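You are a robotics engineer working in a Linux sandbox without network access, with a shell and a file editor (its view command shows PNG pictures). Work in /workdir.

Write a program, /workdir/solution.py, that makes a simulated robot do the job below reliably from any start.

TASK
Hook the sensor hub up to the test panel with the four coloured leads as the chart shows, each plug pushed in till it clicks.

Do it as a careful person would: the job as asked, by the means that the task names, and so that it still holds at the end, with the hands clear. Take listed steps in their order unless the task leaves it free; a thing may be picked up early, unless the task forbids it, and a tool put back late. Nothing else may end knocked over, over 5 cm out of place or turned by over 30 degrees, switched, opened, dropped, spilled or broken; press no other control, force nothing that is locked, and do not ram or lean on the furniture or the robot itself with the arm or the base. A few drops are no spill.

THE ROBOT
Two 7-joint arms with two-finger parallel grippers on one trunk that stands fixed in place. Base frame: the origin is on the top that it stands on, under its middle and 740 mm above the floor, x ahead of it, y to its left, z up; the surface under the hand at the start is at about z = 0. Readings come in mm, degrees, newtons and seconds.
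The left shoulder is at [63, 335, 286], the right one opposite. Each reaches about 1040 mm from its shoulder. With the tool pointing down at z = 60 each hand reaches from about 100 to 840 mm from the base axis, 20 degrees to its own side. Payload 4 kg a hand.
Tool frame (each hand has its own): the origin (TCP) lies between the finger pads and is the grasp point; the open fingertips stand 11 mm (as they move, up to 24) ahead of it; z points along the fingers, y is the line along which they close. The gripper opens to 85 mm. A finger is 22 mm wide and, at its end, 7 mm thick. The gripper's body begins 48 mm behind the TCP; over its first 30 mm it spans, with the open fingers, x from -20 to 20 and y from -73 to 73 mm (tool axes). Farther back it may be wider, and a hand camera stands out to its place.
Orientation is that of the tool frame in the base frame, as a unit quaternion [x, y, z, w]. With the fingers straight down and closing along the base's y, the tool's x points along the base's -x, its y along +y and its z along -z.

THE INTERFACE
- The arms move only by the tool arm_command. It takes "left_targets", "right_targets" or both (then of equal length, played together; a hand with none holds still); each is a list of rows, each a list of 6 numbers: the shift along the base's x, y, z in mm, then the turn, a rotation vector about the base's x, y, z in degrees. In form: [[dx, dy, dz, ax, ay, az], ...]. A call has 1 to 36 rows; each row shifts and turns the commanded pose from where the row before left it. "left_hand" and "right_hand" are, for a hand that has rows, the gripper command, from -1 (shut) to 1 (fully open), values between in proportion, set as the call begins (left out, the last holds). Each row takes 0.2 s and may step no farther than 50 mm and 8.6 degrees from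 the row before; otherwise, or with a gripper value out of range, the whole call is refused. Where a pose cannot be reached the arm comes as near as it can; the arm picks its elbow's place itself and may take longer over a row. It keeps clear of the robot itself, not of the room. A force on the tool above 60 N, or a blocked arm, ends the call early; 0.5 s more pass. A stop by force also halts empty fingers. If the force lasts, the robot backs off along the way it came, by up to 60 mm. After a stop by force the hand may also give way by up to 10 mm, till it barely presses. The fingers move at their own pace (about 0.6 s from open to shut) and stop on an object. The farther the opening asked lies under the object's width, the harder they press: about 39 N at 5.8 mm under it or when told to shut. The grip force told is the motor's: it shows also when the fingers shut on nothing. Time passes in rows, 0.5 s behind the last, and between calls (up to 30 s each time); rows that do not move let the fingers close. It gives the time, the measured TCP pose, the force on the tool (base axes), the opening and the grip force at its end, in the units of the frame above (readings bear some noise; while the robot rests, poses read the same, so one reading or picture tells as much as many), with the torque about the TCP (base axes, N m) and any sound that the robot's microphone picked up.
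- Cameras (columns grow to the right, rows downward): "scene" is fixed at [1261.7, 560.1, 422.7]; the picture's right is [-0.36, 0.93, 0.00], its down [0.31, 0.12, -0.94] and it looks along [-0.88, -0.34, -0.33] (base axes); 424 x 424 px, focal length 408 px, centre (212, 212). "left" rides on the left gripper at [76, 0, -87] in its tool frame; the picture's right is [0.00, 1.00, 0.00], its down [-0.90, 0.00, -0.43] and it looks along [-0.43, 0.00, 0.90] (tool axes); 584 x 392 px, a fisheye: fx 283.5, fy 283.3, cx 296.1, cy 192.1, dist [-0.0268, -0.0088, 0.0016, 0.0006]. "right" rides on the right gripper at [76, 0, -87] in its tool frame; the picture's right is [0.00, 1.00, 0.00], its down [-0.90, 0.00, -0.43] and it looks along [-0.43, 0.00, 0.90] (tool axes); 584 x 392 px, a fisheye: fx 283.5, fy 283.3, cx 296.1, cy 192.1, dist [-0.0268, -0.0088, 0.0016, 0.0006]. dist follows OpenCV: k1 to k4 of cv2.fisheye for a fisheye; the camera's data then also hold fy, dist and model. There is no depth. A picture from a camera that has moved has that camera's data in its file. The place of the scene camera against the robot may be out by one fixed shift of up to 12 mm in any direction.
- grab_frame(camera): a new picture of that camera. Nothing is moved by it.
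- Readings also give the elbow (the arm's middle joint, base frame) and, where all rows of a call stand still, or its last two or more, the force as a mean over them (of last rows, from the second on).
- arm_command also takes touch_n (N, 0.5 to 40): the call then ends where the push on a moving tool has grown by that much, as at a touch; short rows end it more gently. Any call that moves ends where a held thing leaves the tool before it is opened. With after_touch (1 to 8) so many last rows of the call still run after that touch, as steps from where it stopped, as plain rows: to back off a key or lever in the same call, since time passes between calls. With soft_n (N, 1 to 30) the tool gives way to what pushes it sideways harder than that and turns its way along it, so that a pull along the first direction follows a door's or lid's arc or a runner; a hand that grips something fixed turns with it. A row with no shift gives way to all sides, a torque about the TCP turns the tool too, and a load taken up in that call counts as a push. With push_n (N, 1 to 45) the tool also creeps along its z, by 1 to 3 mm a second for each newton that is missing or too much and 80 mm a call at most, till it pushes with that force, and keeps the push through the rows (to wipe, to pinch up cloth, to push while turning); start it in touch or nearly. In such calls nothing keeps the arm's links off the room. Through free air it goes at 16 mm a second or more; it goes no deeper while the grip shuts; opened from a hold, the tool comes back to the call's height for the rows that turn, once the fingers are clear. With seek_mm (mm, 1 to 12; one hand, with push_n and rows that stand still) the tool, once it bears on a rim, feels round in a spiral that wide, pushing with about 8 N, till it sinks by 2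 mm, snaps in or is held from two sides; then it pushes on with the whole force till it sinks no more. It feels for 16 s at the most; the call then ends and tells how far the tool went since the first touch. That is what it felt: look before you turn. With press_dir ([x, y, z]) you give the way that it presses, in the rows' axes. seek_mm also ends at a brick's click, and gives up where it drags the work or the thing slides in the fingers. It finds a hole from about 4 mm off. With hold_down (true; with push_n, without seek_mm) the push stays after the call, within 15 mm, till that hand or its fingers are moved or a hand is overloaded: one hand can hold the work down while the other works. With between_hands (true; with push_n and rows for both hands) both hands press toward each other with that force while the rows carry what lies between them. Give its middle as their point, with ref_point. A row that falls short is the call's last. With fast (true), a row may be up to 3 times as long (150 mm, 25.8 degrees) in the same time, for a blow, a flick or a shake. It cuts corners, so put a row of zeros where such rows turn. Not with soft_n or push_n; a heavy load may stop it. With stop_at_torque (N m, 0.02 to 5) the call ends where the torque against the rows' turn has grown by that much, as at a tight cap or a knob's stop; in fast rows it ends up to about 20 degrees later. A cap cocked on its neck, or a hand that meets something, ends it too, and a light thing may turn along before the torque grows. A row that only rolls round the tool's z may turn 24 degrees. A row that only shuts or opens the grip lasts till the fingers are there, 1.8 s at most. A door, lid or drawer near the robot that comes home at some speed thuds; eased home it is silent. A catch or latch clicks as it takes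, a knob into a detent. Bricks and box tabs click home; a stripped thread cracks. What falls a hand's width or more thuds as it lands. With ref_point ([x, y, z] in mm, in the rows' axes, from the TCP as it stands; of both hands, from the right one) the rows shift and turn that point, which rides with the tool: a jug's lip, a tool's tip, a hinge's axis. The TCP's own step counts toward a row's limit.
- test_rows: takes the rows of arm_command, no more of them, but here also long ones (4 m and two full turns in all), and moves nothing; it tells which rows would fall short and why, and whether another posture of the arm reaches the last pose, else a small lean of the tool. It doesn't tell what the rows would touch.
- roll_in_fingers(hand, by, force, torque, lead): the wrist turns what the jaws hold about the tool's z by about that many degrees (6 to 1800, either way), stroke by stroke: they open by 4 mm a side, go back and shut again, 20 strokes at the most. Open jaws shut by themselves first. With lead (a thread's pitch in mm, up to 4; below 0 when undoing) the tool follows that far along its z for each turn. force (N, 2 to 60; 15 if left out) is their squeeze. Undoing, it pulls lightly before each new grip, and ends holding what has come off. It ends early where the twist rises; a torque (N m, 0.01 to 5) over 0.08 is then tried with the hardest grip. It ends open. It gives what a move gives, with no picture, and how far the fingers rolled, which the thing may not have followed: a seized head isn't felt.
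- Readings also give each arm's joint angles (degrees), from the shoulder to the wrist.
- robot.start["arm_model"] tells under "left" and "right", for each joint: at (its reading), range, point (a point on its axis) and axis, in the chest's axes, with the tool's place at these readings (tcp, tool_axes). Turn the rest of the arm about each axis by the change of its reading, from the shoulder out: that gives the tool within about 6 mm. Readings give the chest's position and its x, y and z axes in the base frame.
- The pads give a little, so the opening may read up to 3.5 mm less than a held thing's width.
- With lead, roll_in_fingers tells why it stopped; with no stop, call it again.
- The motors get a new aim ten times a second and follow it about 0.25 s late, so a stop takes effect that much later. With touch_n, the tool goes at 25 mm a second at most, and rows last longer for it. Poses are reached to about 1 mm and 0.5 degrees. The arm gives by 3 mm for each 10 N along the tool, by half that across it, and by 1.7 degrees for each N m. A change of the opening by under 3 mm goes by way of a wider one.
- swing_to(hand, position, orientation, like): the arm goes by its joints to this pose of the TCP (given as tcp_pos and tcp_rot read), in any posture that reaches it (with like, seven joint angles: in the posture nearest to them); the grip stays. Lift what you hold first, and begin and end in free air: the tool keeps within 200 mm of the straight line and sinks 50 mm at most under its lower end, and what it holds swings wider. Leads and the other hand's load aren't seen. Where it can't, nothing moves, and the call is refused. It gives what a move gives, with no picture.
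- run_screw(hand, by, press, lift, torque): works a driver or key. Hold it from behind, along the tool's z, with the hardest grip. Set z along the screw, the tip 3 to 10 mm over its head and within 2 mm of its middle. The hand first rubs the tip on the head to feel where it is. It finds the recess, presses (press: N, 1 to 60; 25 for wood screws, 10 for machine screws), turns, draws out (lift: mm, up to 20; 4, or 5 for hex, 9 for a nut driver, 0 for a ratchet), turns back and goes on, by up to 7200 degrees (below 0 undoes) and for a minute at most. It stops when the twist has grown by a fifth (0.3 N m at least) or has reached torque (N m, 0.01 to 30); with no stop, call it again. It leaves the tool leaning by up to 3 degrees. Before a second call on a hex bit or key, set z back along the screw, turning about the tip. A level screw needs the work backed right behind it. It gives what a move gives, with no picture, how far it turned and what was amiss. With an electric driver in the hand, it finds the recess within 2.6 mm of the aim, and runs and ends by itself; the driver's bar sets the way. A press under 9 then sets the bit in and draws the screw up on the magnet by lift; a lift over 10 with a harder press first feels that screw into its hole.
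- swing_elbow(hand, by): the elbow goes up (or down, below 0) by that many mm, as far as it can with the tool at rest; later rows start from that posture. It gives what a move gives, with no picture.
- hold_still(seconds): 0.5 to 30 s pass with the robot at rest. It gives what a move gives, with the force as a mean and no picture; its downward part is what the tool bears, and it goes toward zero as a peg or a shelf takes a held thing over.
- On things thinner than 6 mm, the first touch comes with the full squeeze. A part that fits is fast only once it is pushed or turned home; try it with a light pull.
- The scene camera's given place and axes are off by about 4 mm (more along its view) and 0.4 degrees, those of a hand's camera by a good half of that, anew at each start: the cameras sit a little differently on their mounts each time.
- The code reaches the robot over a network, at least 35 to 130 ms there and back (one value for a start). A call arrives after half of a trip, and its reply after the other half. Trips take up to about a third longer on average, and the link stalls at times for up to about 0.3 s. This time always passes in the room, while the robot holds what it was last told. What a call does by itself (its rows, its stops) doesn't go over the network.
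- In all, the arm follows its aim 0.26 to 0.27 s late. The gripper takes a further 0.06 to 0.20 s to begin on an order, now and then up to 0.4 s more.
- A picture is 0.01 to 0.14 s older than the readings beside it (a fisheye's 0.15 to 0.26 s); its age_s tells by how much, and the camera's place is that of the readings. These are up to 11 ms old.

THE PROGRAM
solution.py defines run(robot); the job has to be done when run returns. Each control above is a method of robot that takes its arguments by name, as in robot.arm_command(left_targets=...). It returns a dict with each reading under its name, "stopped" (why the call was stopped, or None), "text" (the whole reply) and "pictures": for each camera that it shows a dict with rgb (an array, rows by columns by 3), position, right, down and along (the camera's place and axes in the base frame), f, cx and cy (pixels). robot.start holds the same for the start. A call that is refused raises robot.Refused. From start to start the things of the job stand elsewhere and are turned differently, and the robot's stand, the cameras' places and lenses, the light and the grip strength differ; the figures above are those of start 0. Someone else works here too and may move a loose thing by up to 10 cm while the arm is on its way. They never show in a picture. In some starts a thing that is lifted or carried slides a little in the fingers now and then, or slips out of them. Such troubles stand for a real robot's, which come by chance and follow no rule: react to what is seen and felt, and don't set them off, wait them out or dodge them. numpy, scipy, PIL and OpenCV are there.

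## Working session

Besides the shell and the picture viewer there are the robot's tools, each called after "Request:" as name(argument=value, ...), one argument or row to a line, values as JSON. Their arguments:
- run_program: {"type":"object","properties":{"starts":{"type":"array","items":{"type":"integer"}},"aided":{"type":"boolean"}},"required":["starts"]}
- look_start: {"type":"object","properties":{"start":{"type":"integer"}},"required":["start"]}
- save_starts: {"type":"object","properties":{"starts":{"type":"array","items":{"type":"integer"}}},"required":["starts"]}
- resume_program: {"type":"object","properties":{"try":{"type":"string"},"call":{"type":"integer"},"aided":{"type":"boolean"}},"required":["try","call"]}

Start 0 reads:
time: 0.0
left_tcp_pos: [421.7, 449.8, 373.0]
left_tcp_rot: [0.0, 1.0, 0.0, 0.001]
left_contact_force: [0.5, -0.1, 0.0]
left_wrist_torque: [-0.03, -0.02, -0.02]
left_opening: 85.4
left_finger_force: 0.0
left_joint angles: [30.7, 13.4, 63.8, 85.8, -12.0, 88.1, -147.1]
left_elbow: [151.2, 282.7, 695.4]
right_tcp_pos: [374.1, 41.3, 291.3]
right_tcp_rot: [0.0, 1.0, 0.0, 0.0]
right_contact_force: [0.1, -0.7, 0.0]
right_wrist_torque: [-0.04, 0.02, 0.02]
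right_opening: 85.3
right_finger_force: 0.0
right_joint angles: [49.6, 25.1, -0.1, 76.9, 0.0, 77.9, 130.3]
right_elbow: [178.6, -195.4, 669.8]
chest position: [-0.1, -0.1, 285.9]
chest axes: [[1.0, -0.0002, 0.0], [0.0002, 1.0, 0.0], [0.0, 0.0, 1.0]]
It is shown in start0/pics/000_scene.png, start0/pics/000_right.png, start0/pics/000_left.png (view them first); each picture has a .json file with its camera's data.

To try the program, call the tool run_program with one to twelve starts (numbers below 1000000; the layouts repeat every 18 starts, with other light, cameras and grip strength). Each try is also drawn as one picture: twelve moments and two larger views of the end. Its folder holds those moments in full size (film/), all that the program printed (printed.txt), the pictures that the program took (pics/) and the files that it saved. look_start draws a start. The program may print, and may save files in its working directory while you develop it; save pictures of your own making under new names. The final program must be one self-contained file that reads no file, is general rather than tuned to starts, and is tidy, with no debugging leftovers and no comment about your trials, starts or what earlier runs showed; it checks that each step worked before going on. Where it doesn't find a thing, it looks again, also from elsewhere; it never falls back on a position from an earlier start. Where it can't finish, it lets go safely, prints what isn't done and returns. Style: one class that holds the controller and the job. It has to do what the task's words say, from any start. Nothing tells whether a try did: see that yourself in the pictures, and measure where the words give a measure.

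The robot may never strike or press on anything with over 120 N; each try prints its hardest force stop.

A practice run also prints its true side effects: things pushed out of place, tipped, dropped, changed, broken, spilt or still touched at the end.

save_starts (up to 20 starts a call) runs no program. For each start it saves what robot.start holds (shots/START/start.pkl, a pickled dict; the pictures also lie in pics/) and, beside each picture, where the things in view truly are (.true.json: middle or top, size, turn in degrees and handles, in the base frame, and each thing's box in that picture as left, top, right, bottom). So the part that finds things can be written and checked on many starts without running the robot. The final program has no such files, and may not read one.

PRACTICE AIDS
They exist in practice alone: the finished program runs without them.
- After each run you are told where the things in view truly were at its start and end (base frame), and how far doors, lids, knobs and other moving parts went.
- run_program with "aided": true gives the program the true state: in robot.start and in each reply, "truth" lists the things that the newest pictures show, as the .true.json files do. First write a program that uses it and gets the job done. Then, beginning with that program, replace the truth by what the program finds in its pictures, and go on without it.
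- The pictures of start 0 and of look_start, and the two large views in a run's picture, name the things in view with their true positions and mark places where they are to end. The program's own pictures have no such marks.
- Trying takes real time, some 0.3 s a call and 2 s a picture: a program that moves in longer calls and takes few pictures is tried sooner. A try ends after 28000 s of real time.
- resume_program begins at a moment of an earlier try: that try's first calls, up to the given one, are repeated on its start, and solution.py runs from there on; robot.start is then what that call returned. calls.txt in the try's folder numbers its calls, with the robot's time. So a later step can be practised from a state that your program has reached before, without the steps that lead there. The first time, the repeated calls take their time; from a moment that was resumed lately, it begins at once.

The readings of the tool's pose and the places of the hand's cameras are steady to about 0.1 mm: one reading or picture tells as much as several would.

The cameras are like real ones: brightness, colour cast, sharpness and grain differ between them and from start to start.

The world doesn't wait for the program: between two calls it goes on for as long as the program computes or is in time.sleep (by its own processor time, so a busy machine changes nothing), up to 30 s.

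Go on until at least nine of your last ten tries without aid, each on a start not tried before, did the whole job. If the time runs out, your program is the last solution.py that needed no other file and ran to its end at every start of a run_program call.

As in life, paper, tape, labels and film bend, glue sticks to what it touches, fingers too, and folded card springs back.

```bash
cd /workdir; ls -laR . | head -50; cat start0/pics/*.json; nproc; free -g; python3 -V; python3 -c "import cv2, scipy, numpy; print(cv2.__version__, scipy.__version__, numpy.__version__)"; pip list 2>/dev/null
```

```text
.:
total 16
drwxr-xr-x  4 agent agent 4096 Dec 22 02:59 .
drwxr-xr-x 22 root  root  4096 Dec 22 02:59 ..
drwxr-xr-x  2 agent agent 4096 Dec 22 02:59 pics
drwxr-xr-x  3 agent agent 4096 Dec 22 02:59 start0

./pics:
total 8
drwxr-xr-x 2 agent agent 4096 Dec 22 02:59 .
drwxr-xr-x 4 agent agent 4096 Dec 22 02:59 ..

./start0:
total 12
drwxr-xr-x 3 agent agent 4096 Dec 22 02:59 .
drwxr-xr-x 4 agent agent 4096 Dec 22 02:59 ..
drwxr-xr-x 2 agent agent 4096 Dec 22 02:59 pics

./start0/pics:
total 860
drwxr-xr-x 2 agent agent   4096 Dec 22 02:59 .
drwxr-xr-x 3 agent agent   4096 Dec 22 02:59 ..
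-rw-r--r-- 1 agent agent    266 Jan  1  1970 000_left.json
-rw-r--r-- 1 agent agent 312700 Jan  1  1970 000_left.png
-rw-r--r-- 1 agent agent    264 Jan  1  1970 000_right.json
-rw-r--r-- 1 agent agent 291180 Jan  1  1970 000_right.png
-rw-r--r-- 1 agent agent    195 Jan  1  1970 000_scene.json
-rw-r--r-- 1 agent agent 247999 Jan  1  1970 000_scene.png
{"position": [345.8, 449.9, 459.9], "right": [0.0023, 1.0, 0.0011], "down": [0.9026, -0.0026, 0.4306], "along": [0.4306, 0.0, -0.9026], "f": 283.5, "cx": 296.1, "cy": 192.1, "fy": 283.3, "dist": [-0.0268, -0.0088, 0.0016, 0.0006], "model": "fisheye", "age_s": 0.205}{"position": [298.2, 41.3, 378.5], "right": [0.0016, 1.0, 0.0008], "down": [0.9033, -0.0019, 0.4291], "along": [0.4291, 0.0, -0.9033], "f": 283.5, "cx": 296.1, "cy": 192.1, "fy": 283.3, "dist": [-0.0268, -0.0088, 0.0016, 0.0006], "model": "fisheye", "age_s": 0.19}{"position": [1261.7, 560.1, 422.7], "right": [-0.3624, 0.932, 0.0], "down": [0.3066, 0.1192, -0.9443], "along": [-0.8802, -0.3422, -0.3289], "f": 408.2, "cx": 212.0, "cy": 212.0, "age_s": 0.034}2
               total        used        free      shared  buff/cache   available
Mem:               3           0           3           0           0           3
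Swap:              0           0           0
Python 3.13.15
4.12.0 1.16.1 2.3.5
```

View /workdir/start0/pics/000_scene.png

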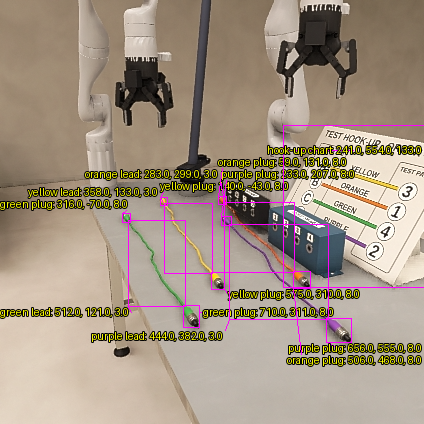

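View /workdir/start0/pics/000_right.png

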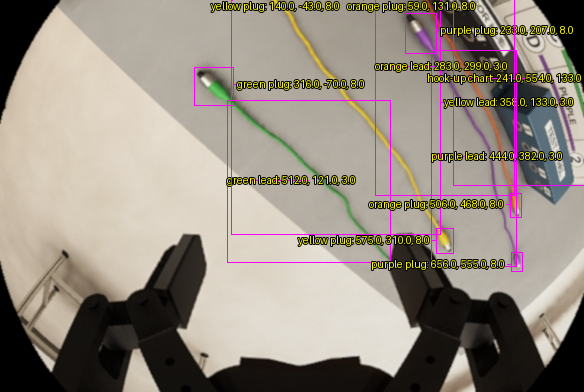

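View /workdir/start0/pics/000_left.png

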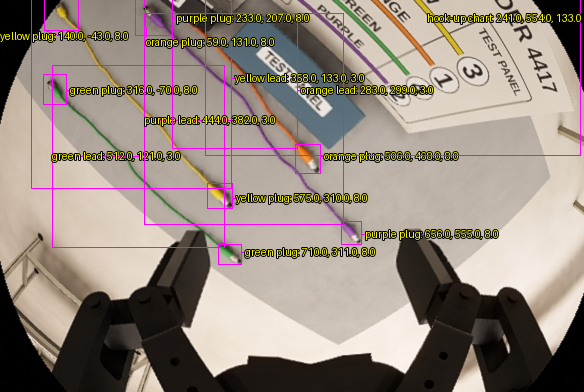

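Request:
save_starts(
  starts=[0,1,2,3,4,5,6,7,8,9,10,11,12,13,14,15,16,17],
)

```text
shots/0: start.pkl, pics/000_scene.true.json, pics/000_right.true.json, pics/000_left.true.json
shots/1: start.pkl, pics/000_scene.true.json, pics/000_right.true.json, pics/000_left.true.json
shots/2: start.pkl, pics/000_scene.true.json, pics/000_right.true.json, pics/000_left.true.json
shots/3: start.pkl, pics/000_scene.true.json, pics/000_right.true.json, pics/000_left.true.json
shots/4: start.pkl, pics/000_scene.true.json, pics/000_right.true.json, pics/000_left.true.json
shots/5: start.pkl, pics/000_scene.true.json, pics/000_right.true.json, pics/000_left.true.json
shots/6: start.pkl, pics/000_scene.true.json, pics/000_right.true.json, pics/000_left.true.json
shots/7: start.pkl, pics/000_scene.true.json, pics/000_right.true.json, pics/000_left.true.json
shots/8: start.pkl, pics/000_scene.true.json, pics/000_right.true.json, pics/000_left.true.json
shots/9: start.pkl, pics/000_scene.true.json, pics/000_right.true.json, pics/000_left.true.json
shots/10: start.pkl, pics/000_scene.true.json, pics/000_right.true.json, pics/000_left.true.json
shots/11: start.pkl, pics/000_scene.true.json, pics/000_right.true.json, pics/000_left.true.json
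shots/12: start.pkl, pics/000_scene.true.json, pics/000_right.true.json, pics/000_left.true.json
shots/13: start.pkl, pics/000_scene.true.json, pics/000_right.true.json, pics/000_left.true.json
shots/14: start.pkl, pics/000_scene.true.json, pics/000_right.true.json, pics/000_left.true.json
shots/15: start.pkl, pics/000_scene.true.json, pics/000_right.true.json, pics/000_left.true.json
shots/16: start.pkl, pics/000_scene.true.json, pics/000_right.true.json, pics/000_left.true.json
shots/17: start.pkl, pics/000_scene.true.json, pics/000_right.true.json, pics/000_left.true.json
```

```bash
cd /workdir; ls -R shots/0; cat shots/0/pics/000_scene.true.json; python3 -c "
import pickle
d=pickle.load(open('shots/0/start.pkl','rb'))
for k,v in d.items():
    if k=='pictures':
        for c,p in v.items(): print(c,{a:(b.shape if a=='rgb' else b) for a,b in p.items()})
    else: print(k,repr(v))
"; which gcc g++ cc tesseract; python3 -c "import torch" ; python3 -c "import sklearn"; python3 -c "import matplotlib"; python3 -c "import PIL; print(PIL.__version__)"; ls $(python3 -c "import site;print(site.getsitepackages()[0])"); fc-list | head
```

```text
shots/0:
pics
start.pkl

shots/0/pics:
000_left.json
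000_left.png
000_left.true.json
000_right.json
000_right.png
000_right.true.json
000_scene.json
000_scene.png
000_scene.true.json
{"time_s": 0.0, "things": [{"name": "green lead", "centre": [512.0, 121.0, 3.0], "corners": [[339.0, -48.0, 8.0], [339.0, -48.0, 8.0], [687.0, 289.0, 8.0], [687.0, 289.0, 8.0]], "top_z": 8.0, "box": [128, 220, 185, 306]}, {"name": "green plug", "centre": [316.0, -70.0, 8.0], "size": [16.0, 16.0, 52.0], "yaw": 138.0, "tilt": 90, "foot_top_z": [0.0, 16.0], "box": [122, 213, 130, 222]}, {"name": "green plug", "centre": [710.0, 311.0, 8.0], "size": [16.0, 16.0, 52.0], "yaw": 138.0, "tilt": 90, "foot_top_z": [0.0, 16.0], "box": [183, 305, 199, 327]}, {"name": "yellow lead", "centre": [358.0, 133.0, 3.0], "corners": [[165.0, -23.0, 8.0], [165.0, -23.0, 8.0], [550.0, 290.0, 8.0], [550.0, 290.0, 8.0]], "top_z": 8.0, "box": [164, 203, 212, 273]}, {"name": "yellow plug", "centre": [140.0, -43.0, 8.0], "size": [16.0, 16.0, 52.0], "yaw": 133.0, "tilt": 90, "foot_top_z": [0.0, 16.0], "box": [160, 197, 167, 205]}, {"name": "yellow plug", "centre": [575.0, 310.0, 8.0], "size": [16.0, 16.0, 52.0], "yaw": 139.0, "tilt": 90, "foot_top_z": [0.0, 16.0], "box": [211, 272, 224, 289]}, {"name": "purple lead", "centre": [444.0, 382.0, 3.0], "corners": [[258.0, 227.0, 8.0], [258.0, 227.0, 8.0], [632.0, 535.0, 8.0], [632.0, 535.0, 8.0]], "top_z": 8.0, "box": [229, 224, 328, 319]}, {"name": "purple plug", "centre": [233.0, 207.0, 8.0], "size": [16.0, 16.0, 52.0], "yaw": -159.0, "tilt": 90, "foot_top_z": [0.0, 16.0], "box": [221, 216, 231, 225]}, {"name": "purple plug", "centre": [656.0, 555.0, 8.0], "size": [16.0, 16.0, 52.0], "yaw": 155.0, "tilt": 90, "foot_top_z": [0.0, 16.0], "box": [326, 318, 351, 342]}, {"name": "orange lead", "centre": [283.0, 299.0, 3.0], "corners":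 [[84.0, 150.0, 8.0], [84.0, 150.0, 8.0], [480.0, 449.0, 8.0], [480.0, 449.0, 8.0]], "top_z": 8.0, "box": [224, 202, 294, 272]}, {"name": "orange plug", "centre": [59.0, 131.0, 8.0], "size": [16.0, 16.0, 52.0], "yaw": 131.0, "tilt": 90, "foot_top_z": [0.0, 16.0], "box": [218, 196, 226, 204]}, {"name": "orange plug", "centre": [506.0, 468.0, 8.0], "size": [16.0, 16.0, 52.0], "yaw": 137.0, "tilt": 90, "foot_top_z": [0.0, 16.0], "box": [293, 271, 310, 288]}, {"name": "hook-up chart", "centre": [241.0, 554.0, 133.0], "size": [420.0, 193.0, 265.0], "yaw": 47.0, "tilt": 0, "foot_top_z": [0.0, 265.0], "box": [283, 125, 424, 287]}]}stopped None
text 'time: 0.0\nleft_tcp_pos: [421.7, 449.8, 373.0]\nleft_tcp_rot: [0.0, 1.0, 0.0, 0.001]\nleft_contact_force: [0.5, -0.1, 0.0]\nleft_wrist_torque: [-0.03, -0.02, -0.02]\nleft_opening: 85.4\nleft_finger_force: 0.0\nleft_joint angles: [30.7, 13.4, 63.8, 85.8, -12.0, 88.1, -147.1]\nleft_elbow: [151.2, 282.7, 695.4]\nright_tcp_pos: [374.1, 41.3, 291.3]\nright_tcp_rot: [0.0, 1.0, 0.0, 0.0]\nright_contact_force: [0.1, -0.7, 0.0]\nright_wrist_torque: [-0.04, 0.02, 0.02]\nright_opening: 85.3\nright_finger_force: 0.0\nright_joint angles: [49.6, 25.1, -0.1, 76.9, 0.0, 77.9, 130.3]\nright_elbow: [178.6, -195.4, 669.8]\nchest position: [-0.1, -0.1, 285.9]\nchest axes: [[1.0, -0.0002, 0.0], [0.0002, 1.0, 0.0], [0.0, 0.0, 1.0]]'
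time 0.0
left_tcp_pos [421.7, 449.8, 373.0]
left_tcp_rot [0.0, 1.0, 0.0, 0.001]
left_contact_force [0.5, -0.1, 0.0]
left_wrist_torque [-0.03, -0.02, -0.02]
left_opening 85.4
left_finger_force 0.0
left_joint angles [30.7, 13.4, 63.8, 85.8, -12.0, 88.1, -147.1]
left_elbow [151.2, 282.7, 695.4]
right_tcp_pos [374.1, 41.3, 291.3]
right_tcp_rot [0.0, 1.0, 0.0, 0.0]
right_contact_force [0.1, -0.7, 0.0]
right_wrist_torque [-0.04, 0.02, 0.02]
right_opening 85.3
right_finger_force 0.0
right_joint angles [49.6, 25.1, -0.1, 76.9, 0.0, 77.9, 130.3]
right_elbow [178.6, -195.4, 669.8]
chest position [-0.1, -0.1, 285.9]
chest axes [[1.0, -0.0002, 0.0], [0.0002, 1.0, 0.0], [0.0, 0.0, 1.0]]
scene {'position': array([1261.7,  560.1,  422.7]), 'right': array([-0.3624,  0.932 ,  0.    ]), 'down': array([ 0.3066,  0.1192, -0.9443]), 'along': array([-0.8802, -0.3422, -0.3289]), 'f': 408.2, 'cx': 212.0, 'cy': 212.0, 'age_s': 0.034, 'rgb': (424, 424, 3)}
right {'position': array([298.2,  41.3, 378.5]), 'right': array([1.6e-03, 1.0e+00, 8.0e-04]), 'down': array([ 0.9033, -0.0019,  0.4291]), 'along': array([ 0.4291,  0.    , -0.9033]), 'f': 283.5, 'cx': 296.1, 'cy': 192.1, 'fy': 283.3, 'dist': array([-0.0268, -0.0088,  0.0016,  0.0006]), 'model': 'fisheye', 'age_s': 0.19, 'rgb': (392, 584, 3)}
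left {'position': array([345.8, 449.9, 459.9]), 'right': array([0.0023, 1.    , 0.0011]), 'down': array([ 0.9026, -0.0026,  0.4306]), 'along': array([ 0.4306,  0.    , -0.9026]), 'f': 283.5, 'cx': 296.1, 'cy': 192.1, 'fy': 283.3, 'dist': array([-0.0268, -0.0088,  0.0016,  0.0006]), 'model': 'fisheye', 'age_s': 0.205, 'rgb': (392, 584, 3)}
arm_model {'left': {'at': [30.72, 13.44, 63.8, 85.81, -12.04, 88.11, -147.15], 'range': [[-175.0, 175.0], [-126.0, 126.0], [-175.0, 175.0], [2.0, 145.0], [-175.0, 175.0], [-117.0, 117.0], [-175.0, 175.0]], 'point': [[60.0, 330.0, -128.3], [62.7, 334.6, 0.0], [108.0, 315.1, 204.7], [153.4, 284.9, 408.0], [331.8, 392.5, 400.1], [420.9, 449.8, 396.8], [421.2, 449.8, 229.3]], 'axis': [[0.0, 0.0, -1.0], [0.5109, 0.8597, 0.0], [0.1997, -0.1187, 0.9726], [-0.5246, 0.8254, 0.2085], [0.84, 0.5417, -0.0313], [-0.542, 0.8404, -0.0001], [0.0014, 0.0008, -1.0]], 'slides': [False, False, False, False, False, False, False], 'tcp': [421.4, 449.9, 87.3], 'tool_axes': [[-1.0, 0.0006, -0.0014], [0.0006, 1.0, 0.0008], [0.0014, 0.0008, -1.0]]}, 'right': {'at': [49.57, 25.15, -0.08, 76.95, 0.03, 77.89, 130.33], 'range': [[-175.0, 175.0], [-126.0, 126.0], [-175.0, 175.0], [2.0, 145.0], [-175.0, 175.0], [-117.0, 117.0], [-175.0, 175.0]], 'point': [[60.0, -330.0, -128.3], [64.1, -333.5, 0.0], [126.9, -269.6, 190.5], [180.1, -197.4, 380.9], [307.2, -37.9, 337.2], [374.1, 41.1, 315.0], [374.0, 41.3, 147.6]], 'axis': [[0.0, 0.0, 1.0], [-0.7612, 0.6486, 0.0], [-0.2756, -0.3235, -0.9052], [-0.762, 0.6476, 0.0006], [-0.6331, -0.7452, 0.2096], [-0.7621, 0.6475, 0.0001], [-0.0001, -0.0002, 1.0]], 'slides': [False, False, False, False, False, False, False], 'tcp': [374.0, 41.3, 5.5], 'tool_axes': [[-1.0, 0.0003, -0.0001], [0.0003, 1.0, 0.0002], [0.0001, 0.0002, -1.0]]}}
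12.3.0
OpenGL
PIL
__pycache__
absl
absl_py-2.2.2.dist-info
etils
etils-1.12.0.dist-info
fsspec
fsspec-2024.12.0.dist-info
glfw
glfw-2.10.0.dist-info
importlib_resources
importlib_resources-6.4.4.dist-info
mujoco
mujoco-3.10.0.dist-info
mujoco.libs
numpy
numpy-2.3.5.dist-info
numpy.libs
pillow-12.3.0.dist-info
pillow.libs
pyopengl-3.1.10.dist-info
scipy
scipy-1.16.1.dist-info
scipy.libs
typing_extensions-4.15.0.dist-info
typing_extensions.py
zipp
zipp-3.21.0.dist-infowhich: no gcc in (/usr/local/sbin:/usr/local/bin:/usr/sbin:/usr/bin:/sbin:/bin)
which: no g++ in (/usr/local/sbin:/usr/local/bin:/usr/sbin:/usr/bin:/sbin:/bin)
which: no cc in (/usr/local/sbin:/usr/local/bin:/usr/sbin:/usr/bin:/sbin:/bin)
which: no tesseract in (/usr/local/sbin:/usr/local/bin:/usr/sbin:/usr/bin:/sbin:/bin)
Traceback (most recent call last):
  File "<string>", line 1, in <module>
    import torch
ModuleNotFoundError: No module named 'torch'
Traceback (most recent call last):
  File "<string>", line 1, in <module>
    import sklearn
ModuleNotFoundError: No module named 'sklearn'
Traceback (most recent call last):
  File "<string>", line 1, in <module>
    import matplotlib
ModuleNotFoundError: No module named 'matplotlib'
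bash: fc-list: command not found
```

```bash
cd /workdir; mkdir -p dev v; cat > dev/mont.py <<'E'
import pickle, numpy as np, cv2,sys
def ld(s): return pickle.load(open(f'/workdir/shots/{s}/start.pkl','rb'))
for k in range(2):
    ims=[]
    for s in range(9*k,9*k+9):
        im=ld(s)['pictures']['scene']['rgb'][...,::-1].copy()
        cv2.putText(im,str(s),(5,20),0,0.7,(0,0,255),2); ims.append(im)
    cv2.imwrite(f'/workdir/v/scene{k}.png',np.vstack([np.hstack(ims[i*3:i*3+3]) for i in range(3)]))
E
python3 dev/mont.py
```

```text
(no output)
```

View /workdir/v/scene0.png

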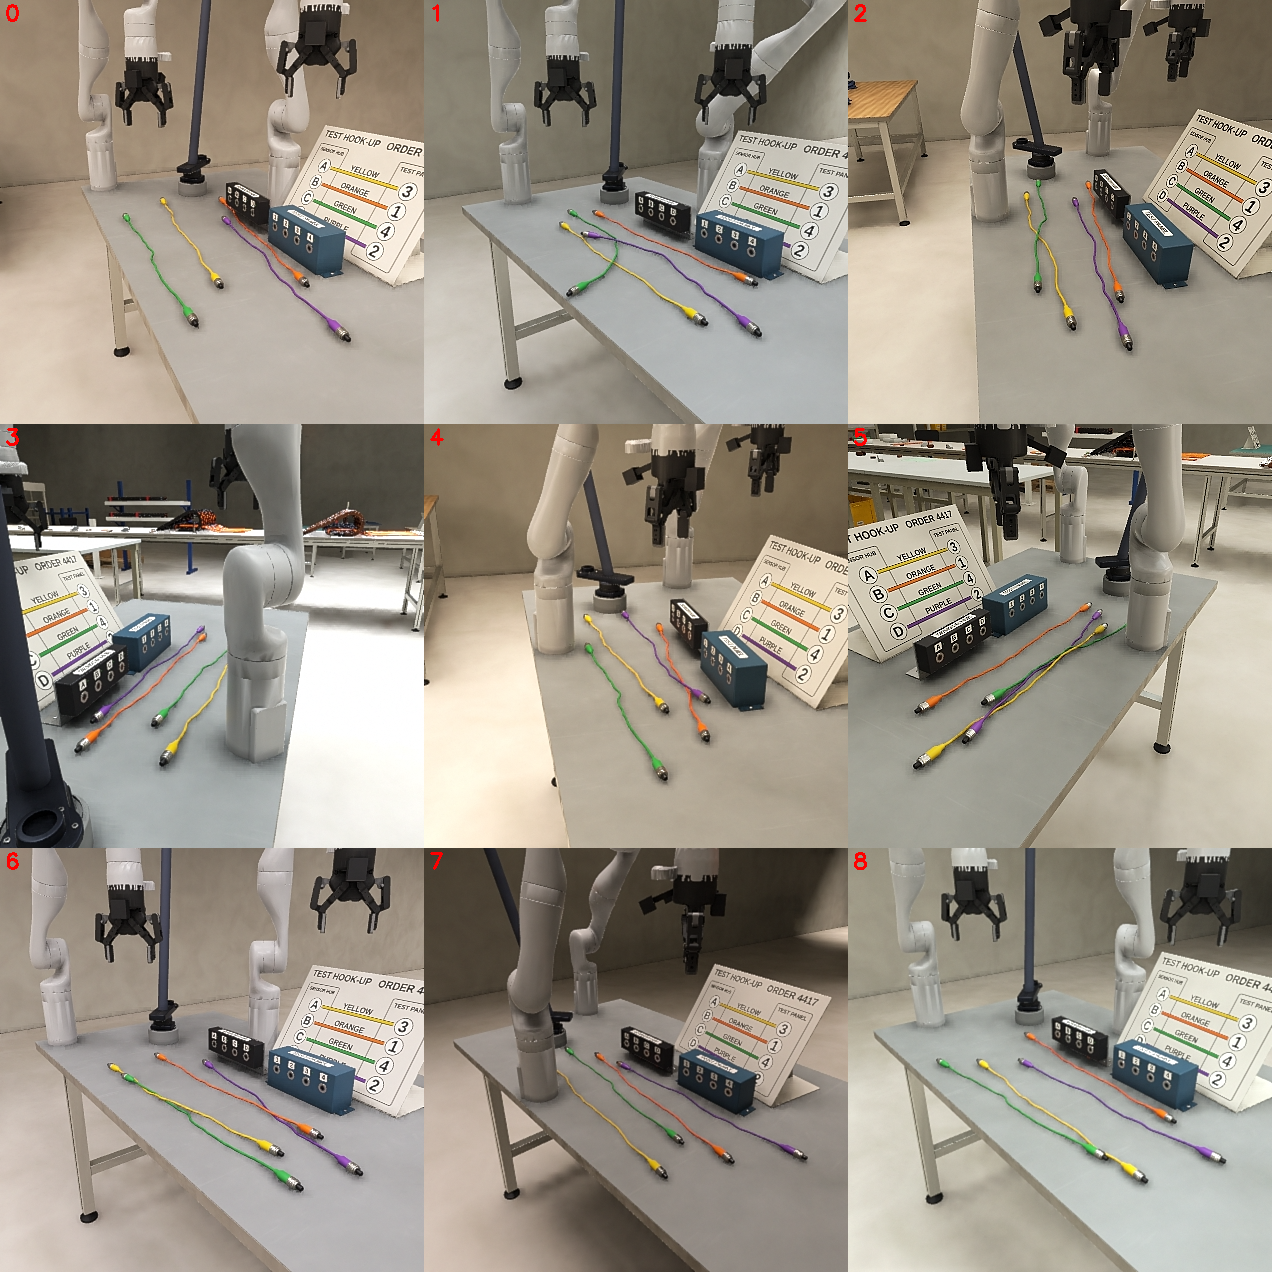

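View /workdir/v/scene1.png

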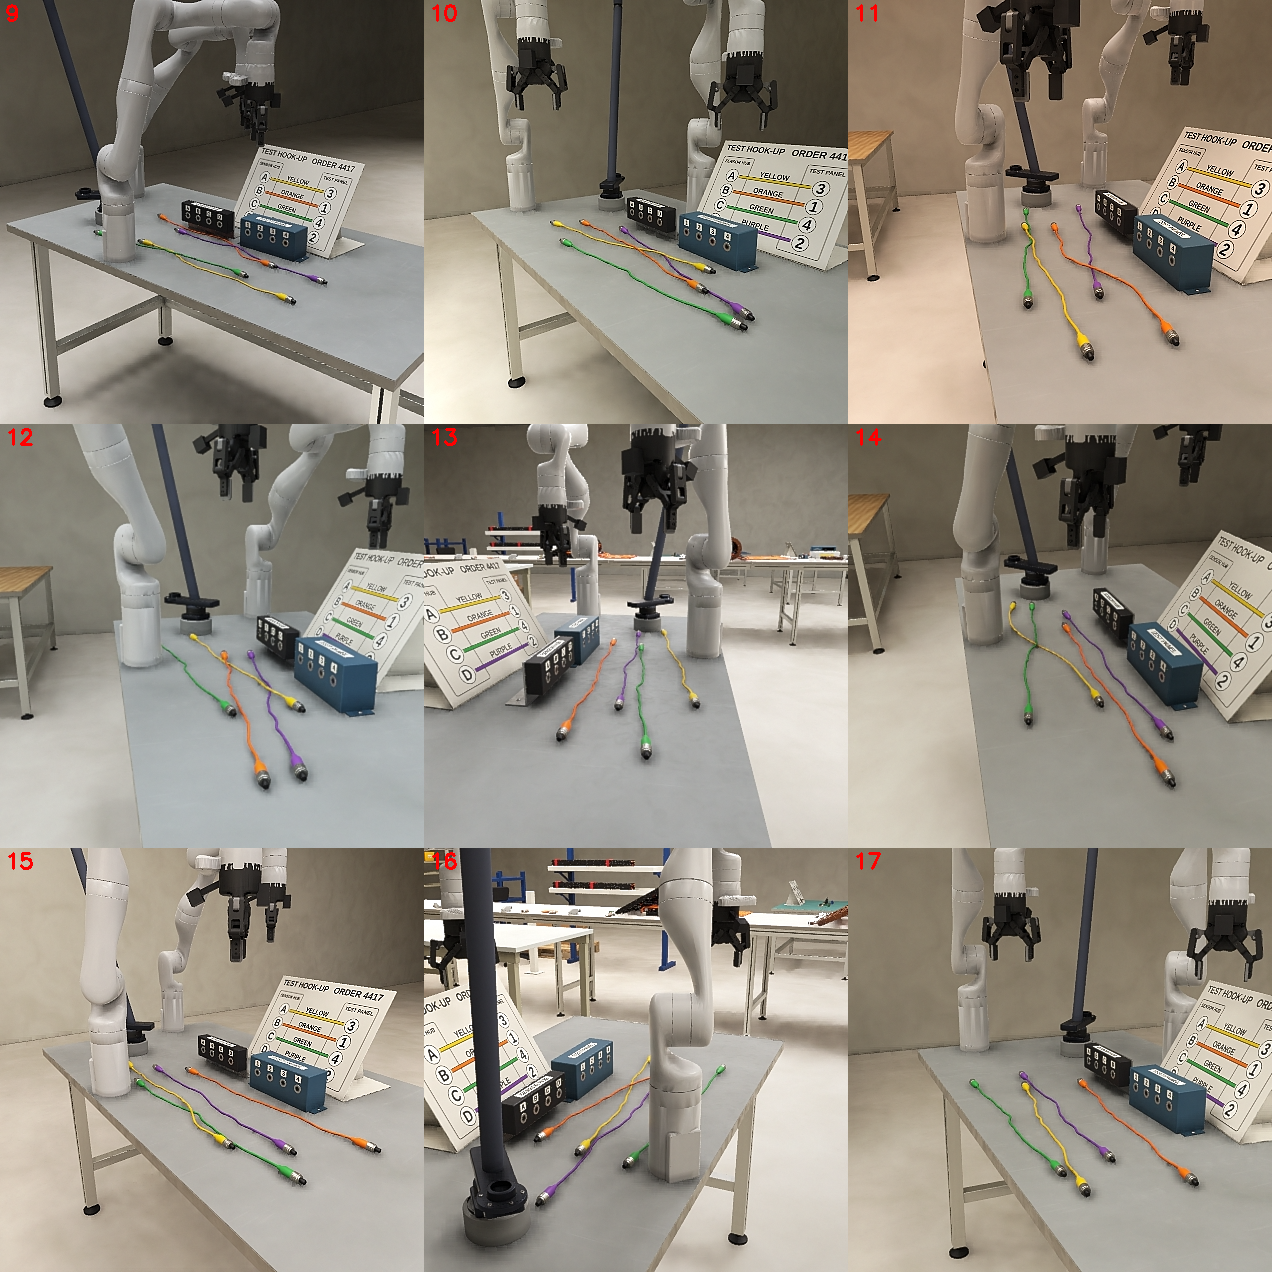

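```bash
cd /workdir; cat > dev/truths.py <<'E'
import pickle, numpy as np, cv2,sys,json
def ld(s): return pickle.load(open(f'/workdir/shots/{s}/start.pkl','rb'))
names=set()
for s in range(18):
    T={}
    for c in ['scene','left','right']:
        for t in json.load(open(f'/workdir/shots/{s}/pics/000_{c}.true.json'))['things']:
            T[(t['name'],tuple(t['centre']))]=t; names.add(t['name'])
    d=ld(s)
    print(s,'L',d['left_tcp_pos'],'R',d['right_tcp_pos'],'cam',d['pictures']['scene']['position'], d['arm_model']['left']['point'][0], d['arm_model']['right']['point'][0],d['chest position'])
    print('   ',' | '.join(f"{k[0][:1]} {int(k[1][0])},{int(k[1][1])},{int(k[1][2])} y{int(t['yaw'])}" for k,t in sorted(T.items()) if 'plug' in k[0]))
    print('   ',' | '.join(f"{k[0]} {k[1]} y{t['yaw']} {t['size']}" for k,t in sorted(T.items()) if 'plug' not in k[0] and 'lead' not in k[0]))
print(names)
for k in range(3):
    ims=[]
    for s in range(6*k,6*k+6):
      for c in ['left','right']:
        im=ld(s)['pictures'][c]['rgb'][...,::-1].copy()
        cv2.putText(im,str(s)+c,(5,20),0,0.7,(0,0,255),2); ims.append(im)
    cv2.imwrite(f'/workdir/v/hand{k}.png',np.vstack([np.hstack(ims[i*3:i*3+3]) for i in range(4)]))
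E
python3 dev/truths.py
```

```text
0 L [421.7, 449.8, 373.0] R [374.1, 41.3, 291.3] cam [1261.7  560.1  422.7] [60.0, 330.0, -128.3] [60.0, -330.0, -128.3] [-0.1, -0.1, 285.9]
    g 316,-70,8 y138 | g 710,311,8 y138 | o 59,131,8 y131 | o 506,468,8 y137 | p 233,207,8 y-159 | p 656,555,8 y155 | y 140,-43,8 y133 | y 575,310,8 y139
    hook-up chart (241.0, 554.0, 133.0) y47.0 [420.0, 193.0, 265.0]
1 L [426.7, 337.1, 321.2] R [374.2, -41.9, 305.6] cam [1322.5  263.9  402.7] [60.0, 330.0, -128.3] [60.0, -330.0, -128.3] [0.0, 0.0, 285.7]
    g 178,-101,8 y147 | g 647,50,8 y57 | o 172,-20,8 y143 | o 556,388,8 y154 | p 355,1,8 y160 | p 726,373,8 y-58 | y 294,-90,8 y137 | y 711,284,8 y147
    hook-up chart (317.0, 483.0, 133.0) y39.0 [420.0, 193.0, 265.0]
2 L [455.9, -60.9, 373.5] R [429.3, -457.1, 383.5] cam [  726.7 -1032.8   495.4] [60.0, 330.0, -128.3] [60.0, -330.0, -128.3] [-0.1, 0.1, 285.7]
    g 42,-79,8 y-144 | g 354,-526,8 y41 | o 192,-5,8 y39 | o 509,-466,8 y45 | p 221,-143,8 y110 | p 567,-568,8 y64 | y 71,-184,8 y34 | y 464,-580,8 y-121
    hook-up chart (601.0, -76.0, 133.0) y-41.0 [420.0, 193.0, 265.0]
3 L [542.6, -29.1, 299.1] R [372.6, -495.1, 385.2] cam [-380.4  -14.2  395.7] [60.0, 330.0, -128.3] [60.0, -330.0, -128.3] [0.0, -0.2, 285.7]
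    g 199,-214,8 y44 | g 556,-630,8 y45 | o 189,-80,8 y46 | o 563,-496,8 y52 | p 264,-119,8 y114 | p 632,-525,8 y67 | y 92,-188,8 y48 | y 480,-592,8 y54
    hook-up chart (540.0, -81.0, 133.0) y-45.0 [420.0, 193.0, 265.0]
4 L [458.9, -27.1, 386.2] R [453.7, -470.3, 351.7] cam [  934.6 -1368.5   564. ] [60.0, 330.0, -128.3] [60.0, -330.0, -128.3] [-0.0, -0.1, 285.7]
    g 138,-301,8 y52 | g 548,-665,8 y53 | o 216,-79,8 y56 | o 559,-521,8 y158 | p 77,-39,8 y-148 | p 494,-392,8 y-34 | y 4,-123,8 y56 | y 444,-471,8 y62
    hook-up chart (596.0, -111.0, 133.0) y-37.0 [420.0, 193.0, 265.0]
5 L [399.8, 483.1, 343.3] R [369.2, 73.1, 342.3] cam [ 480.8 1163.1  513.5] [60.0, 330.0, -128.3] [60.0, -330.0, -128.3] [-0.0, 0.0, 285.7]
    g -15,184,8 y123 | g 447,475,8 y-55 | o 140,110,8 y-40 | o 570,469,8 y-46 | p 124,164,8 y-39 | p 492,569,8 y-128 | y 141,247,8 y-135 | y 566,612,8 y105
    hook-up chart (586.0, 66.0, 133.0) y-137.0 [420.0, 193.0, 265.0]
6 L [389.0, 491.7, 380.1] R [374.8, 34.3, 312.7] cam [1276.9  350.2  419.7] [60.0, 330.0, -128.3] [60.0, -330.0, -128.3] [0.0, 0.0, 285.8]
    g 345,-7,9 y48 | g 719,394,8 y155 | o 174,33,8 y-123 | o 558,441,8 y51 | p 214,181,8 y-116 | p 663,496,8 y-74 | y 279,-70,8 y145 | y 629,365,8 y144
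    hook-up chart (240.0, 559.0, 133.0) y40.0 [420.0, 193.0, 265.0]
7 L [457.2, -50.4, 369.8] R [421.5, -463.9, 382.9] cam [  377.8 -1195.3   544.8] [60.0, 330.0, -128.3] [60.0, -330.0, -128.3] [-0.0, 0.1, 285.7]
    g 74,-70,8 y42 | g 413,-500,8 y43 | o 178,-104,8 y41 | o 513,-553,8 y47 | p 259,-160,8 y119 | p 661,-533,8 y72 | y 37,-163,8 y42 | y 378,-607,8 y48
    hook-up chart (612.0, -127.0, 133.0) y-55.0 [420.0, 193.0, 265.0]
8 L [473.4, 427.8, 361.2] R [372.7, -50.7, 343.9] cam [1345.2  247.5  514.2] [60.0, 330.0, -128.3] [60.0, -330.0, -128.3] [0.0, 0.1, 285.8]
    g 367,-176,8 y145 | g 711,251,8 y146 | o 153,25,8 y136 | o 573,396,8 y142 | p 343,46,8 y-149 | p 696,465,8 y165 | y 359,-68,8 y138 | y 762,321,8 y144
    hook-up chart (307.0, 497.0, 133.0) y38.0 [420.0, 193.0, 265.0]
9 L [453.1, -78.4, 350.1] R [436.3, -450.4, 370.7] cam [  214.5 -1928.5   651.3] [60.0, 330.0, -128.3] [60.0, -330.0, -128.3] [0.0, 0.1, 285.9]
    g -20,-136,8 y-115 | g 399,-486,8 y36 | o 177,27,8 y27 | o 487,-425,8 y-135 | p 239,-127,8 y41 | p 599,-537,8 y-138 | y 127,-227,8 y-104 | y 493,-644,8 y28
    hook-up chart (611.0, -157.0, 133.0) y-52.0 [420.0, 193.0, 265.0]
10 L [470.2, 414.7, 323.7] R [455.0, -66.4, 369.3] cam [1363.   341.3  356.2] [60.0, 330.0, -128.3] [60.0, -330.0, -128.3] [0.0, 0.0, 285.8]
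    g 424,-27,8 y145 | g 768,399,8 y145 | o 229,-36,8 y145 | o 643,339,8 y-128 | p 282,104,8 y104 | p 731,419,8 y129 | y 254,-123,8 y148 | y 546,353,8 y122
    hook-up chart (292.0, 524.0, 133.0) y48.0 [420.0, 193.0, 265.0]
11 L [455.1, -63.8, 386.1] R [389.7, -600.1, 362.5] cam [  704.  -1105.7   374.5] [60.0, 330.0, -128.3] [60.0, -330.0, -128.3] [0.0, -0.2, 285.8]
    g 32,-111,8 y37 | g 338,-565,8 y34 | o 179,-194,8 y37 | o 587,-549,8 y34 | p 155,0,8 y167 | p 434,-473,8 y48 | y 108,-232,9 y-45 | y 489,-642,8 y40
    hook-up chart (567.0, -96.0, 133.0) y-41.0 [420.0, 193.0, 265.0]
12 L [539.3, -66.7, 285.3] R [317.9, -332.5, 383.4] cam [  740.6 -1123.    328. ] [60.0, 330.0, -128.3] [60.0, -330.0, -128.3] [-0.0, 0.0, 285.8]
    g -40,-153,8 y55 | g 391,-490,8 y56 | o 214,-197,8 y-64 | o 534,-657,8 y44 | p 269,-156,8 y62 | p 568,-615,8 y149 | y 39,-79,8 y79 | y 488,-414,9 y-33
    hook-up chart (531.0, -31.0, 133.0) y-50.0 [420.0, 193.0, 265.0]
13 L [382.4, 497.1, 337.7] R [371.3, 60.8, 256.1] cam [ 801.7 1024.3  324.3] [60.0, 330.0, -128.3] [60.0, -330.0, -128.3] [0.2, -0.1, 286.0]
    g 172,191,8 y3 | g 497,632,8 y-22 | o 205,92,8 y-31 | o 577,510,8 y-37 | p 84,60,8 y-15 | p 441,475,8 y34 | y 0,92,8 y-24 | y 316,555,8 y-30
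    hook-up chart (604.0, 94.0, 133.0) y-141.0 [420.0, 193.0, 265.0]
14 L [459.2, -23.6, 386.5] R [415.6, -469.7, 335.2] cam [  714.2 -1081.5   495.8] [60.0, 330.0, -128.3] [60.0, -330.0, -128.3] [0.1, -0.3, 285.8]
    g 53,-100,8 y33 | g 347,-558,8 y-144 | o 216,-181,8 y49 | o 616,-574,8 y55 | p 174,-104,8 y101 | p 581,-471,8 y66 | y 0,-125,8 y-152 | y 438,-445,8 y45
    hook-up chart (624.0, -160.0, 133.0) y-53.0 [420.0, 193.0, 265.0]
15 L [459.7, -7.3, 386.4] R [403.1, -480.4, 364.9] cam [  464.9 -1218.4   413.9] [60.0, 330.0, -128.3] [60.0, -330.0, -128.3] [0.1, -0.0, 285.8]
    g 116,-282,8 y41 | g 519,-651,8 y33 | o 241,-170,8 y54 | o 668,-532,8 y60 | p 134,-164,8 y115 | p 510,-563,8 y68 | y 32,-139,8 y35 | y 391,-561,8 y-131
    hook-up chart (600.0, -96.0, 133.0) y-51.0 [420.0, 193.0, 265.0]
16 L [541.9, -37.4, 282.4] R [425.7, -620.6, 301.9] cam [-779.5   83.5  553.4] [60.0, 330.0, -128.3] [60.0, -330.0, -128.3] [-0.1, -0.1, 285.8]
    g 102,-261,8 y46 | g 470,-667,8 y46 | o 263,-132,8 y36 | o 590,-578,8 y-127 | p 44,-85,8 y98 | p 438,-466,8 y63 | y 181,-190,8 y53 | y 625,-530,8 y52
    hook-up chart (484.0, -27.0, 133.0) y-41.0 [420.0, 193.0, 265.0]
17 L [420.6, 476.7, 316.1] R [375.1, -29.1, 332.8] cam [1649.2  622.5  465.3] [60.0, 330.0, -128.3] [60.0, -330.0, -128.3] [0.2, 0.1, 286.0]
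    g 406,-130,8 y140 | g 786,264,8 y141 | o 297,127,8 y134 | o 731,482,8 y139 | p 293,-44,8 y-156 | p 698,326,8 y158 | y 377,3,8 y130 | y 833,328,8 y136
    hook-up chart (314.0, 493.0, 133.0) y37.0 [420.0, 193.0, 265.0]
{'green plug', 'green lead', 'yellow lead', 'purple lead', 'orange plug', 'hook-up chart', 'purple plug', 'orange lead', 'yellow plug'}
```

View /workdir/v/hand0.png

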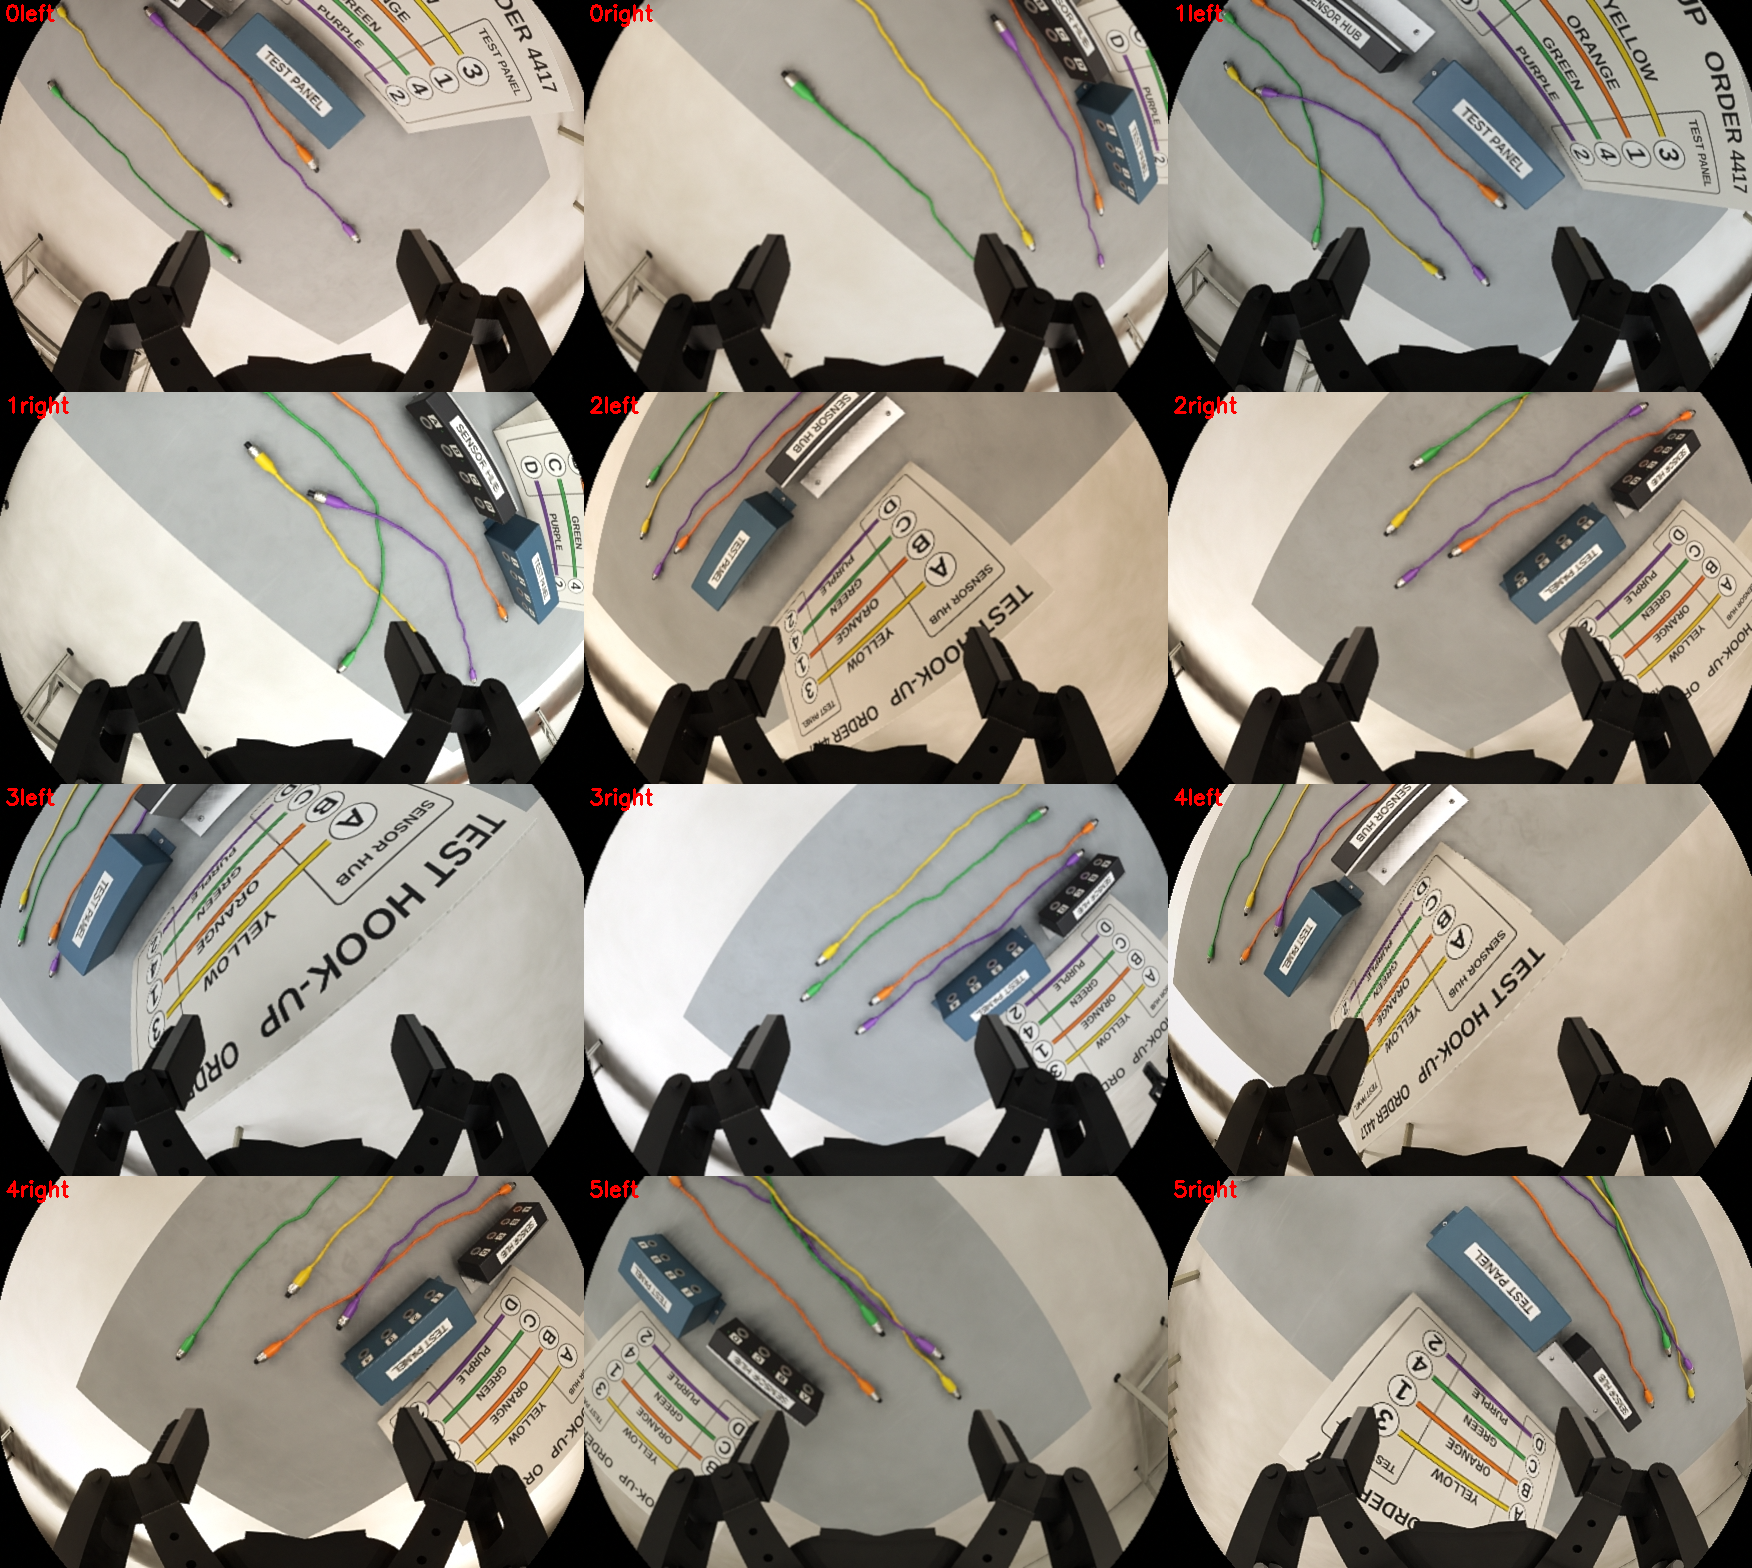

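```bash
cd /workdir; cat > dev/geo.py <<'E'
import pickle, numpy as np, cv2, json
def ld(s): return pickle.load(open(f'/workdir/shots/{s}/start.pkl','rb'))
def truth(s):
    T={}
    for c in ['scene','left','right']:
        for t in json.load(open(f'/workdir/shots/{s}/pics/000_{c}.true.json'))['things']:
            T[(t['name'],tuple(t['centre']))]=t
    return list(T.values())
def loadpic(p):
    d=json.load(open(p[:-4]+'.json')); d['rgb']=cv2.imread(p)[...,::-1].copy(); return d
def axes(p): 
    R=np.array([p['right'],p['down'],p['along']],float); u,_,v=np.linalg.svd(R); return u@v
def project(p,X):
    X=np.asarray(X,float); c=(X-np.array(p['position']))@axes(p).T
    if p.get('model')=='fisheye':
        r=np.hypot(c[...,0],c[...,1])+1e-9; th=np.arctan2(r,c[...,2]); k=p['dist']; t2=th*th
        td=th*(1+t2*(k[0]+t2*(k[1]+t2*(k[2]+t2*k[3]))))
        return np.stack([p['cx']+p['f']*td*c[...,0]/r,p['cy']+p['fy']*td*c[...,1]/r],-1)
    return np.stack([p['cx']+p['f']*c[...,0]/c[...,2],p['cy']+p['f']*c[...,1]/c[...,2]],-1)
def ray(p,uv):
    uv=np.asarray(uv,float)
    x=(uv[...,0]-p['cx'])/p['f']; y=(uv[...,1]-p['cy'])/p.get('fy',p['f'])
    if p.get('model')=='fisheye':
        td=np.hypot(x,y)+1e-12; th=td.copy(); k=p['dist']
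        for _ in range(10):
            t2=th*th; th=td/(1+t2*(k[0]+t2*(k[1]+t2*(k[2]+t2*k[3]))))
        d=np.stack([np.sin(th)*x/td,np.sin(th)*y/td,np.cos(th)],-1)
    else:
        d=np.stack([x,y,np.ones_like(x)],-1); d/=np.linalg.norm(d,axis=-1,keepdims=True)
    return d@axes(p)
def onz(p,uv,z):
    d=ray(p,uv); o=np.array(p['position']); return o+d*((z-o[2])/d[...,2])[...,None]
def tri(obs):
    A=np.zeros((3,3));b=np.zeros(3)
    for p,uv in obs:
        d=ray(p,uv); M=np.eye(3)-np.outer(d,d); A+=M; b+=M@np.array(p['position'])
    return np.linalg.solve(A,b)
def ortho(p,o,u,v,w,h,res):
    a,b=np.meshgrid(np.arange(w)*res,np.arange(h)*res)
    X=np.array(o,float)+a[...,None]*np.array(u)+b[...,None]*np.array(v)
    m=project(p,X).astype(np.float32)
    return cv2.remap(p['rgb'],m[...,0],m[...,1],cv2.INTER_CUBIC)
def save(n,rgb): cv2.imwrite('/workdir/v/'+n+'.png',np.ascontiguousarray(rgb[...,::-1]))
E
cd dev; python3 -c "
from geo import *
a=ld(1)['pictures']['scene']['rgb'][170:350,120:400]
b=ld(5)['pictures']['scene']['rgb'][140:360,40:300]
save('z',np.vstack([cv2.resize(a,(1120,720),interpolation=cv2.INTER_CUBIC),cv2.resize(ld(2)['pictures']['scene']['rgb'][0:130,150:400],(1120,582),interpolation=cv2.INTER_CUBIC)]))
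d=ld(0)['pictures']
print(onz(d['left'],[292,78],90), tri([(d['left'],[292,78]),(d['right'],[555,140])]),tri([(d['left'],[292,78]),(d['scene'],[302,220])]))
print(tri([(d['right'],[510,28]),(d['scene'],[248,192])]))
"

```

```text
[360.77042635 445.04223077  90.        ] [355.02062914 445.53205631  83.5947917 ] [361.35805748 439.24876318  94.99788518]
[224.37459538 270.44830372 115.05510033]
```

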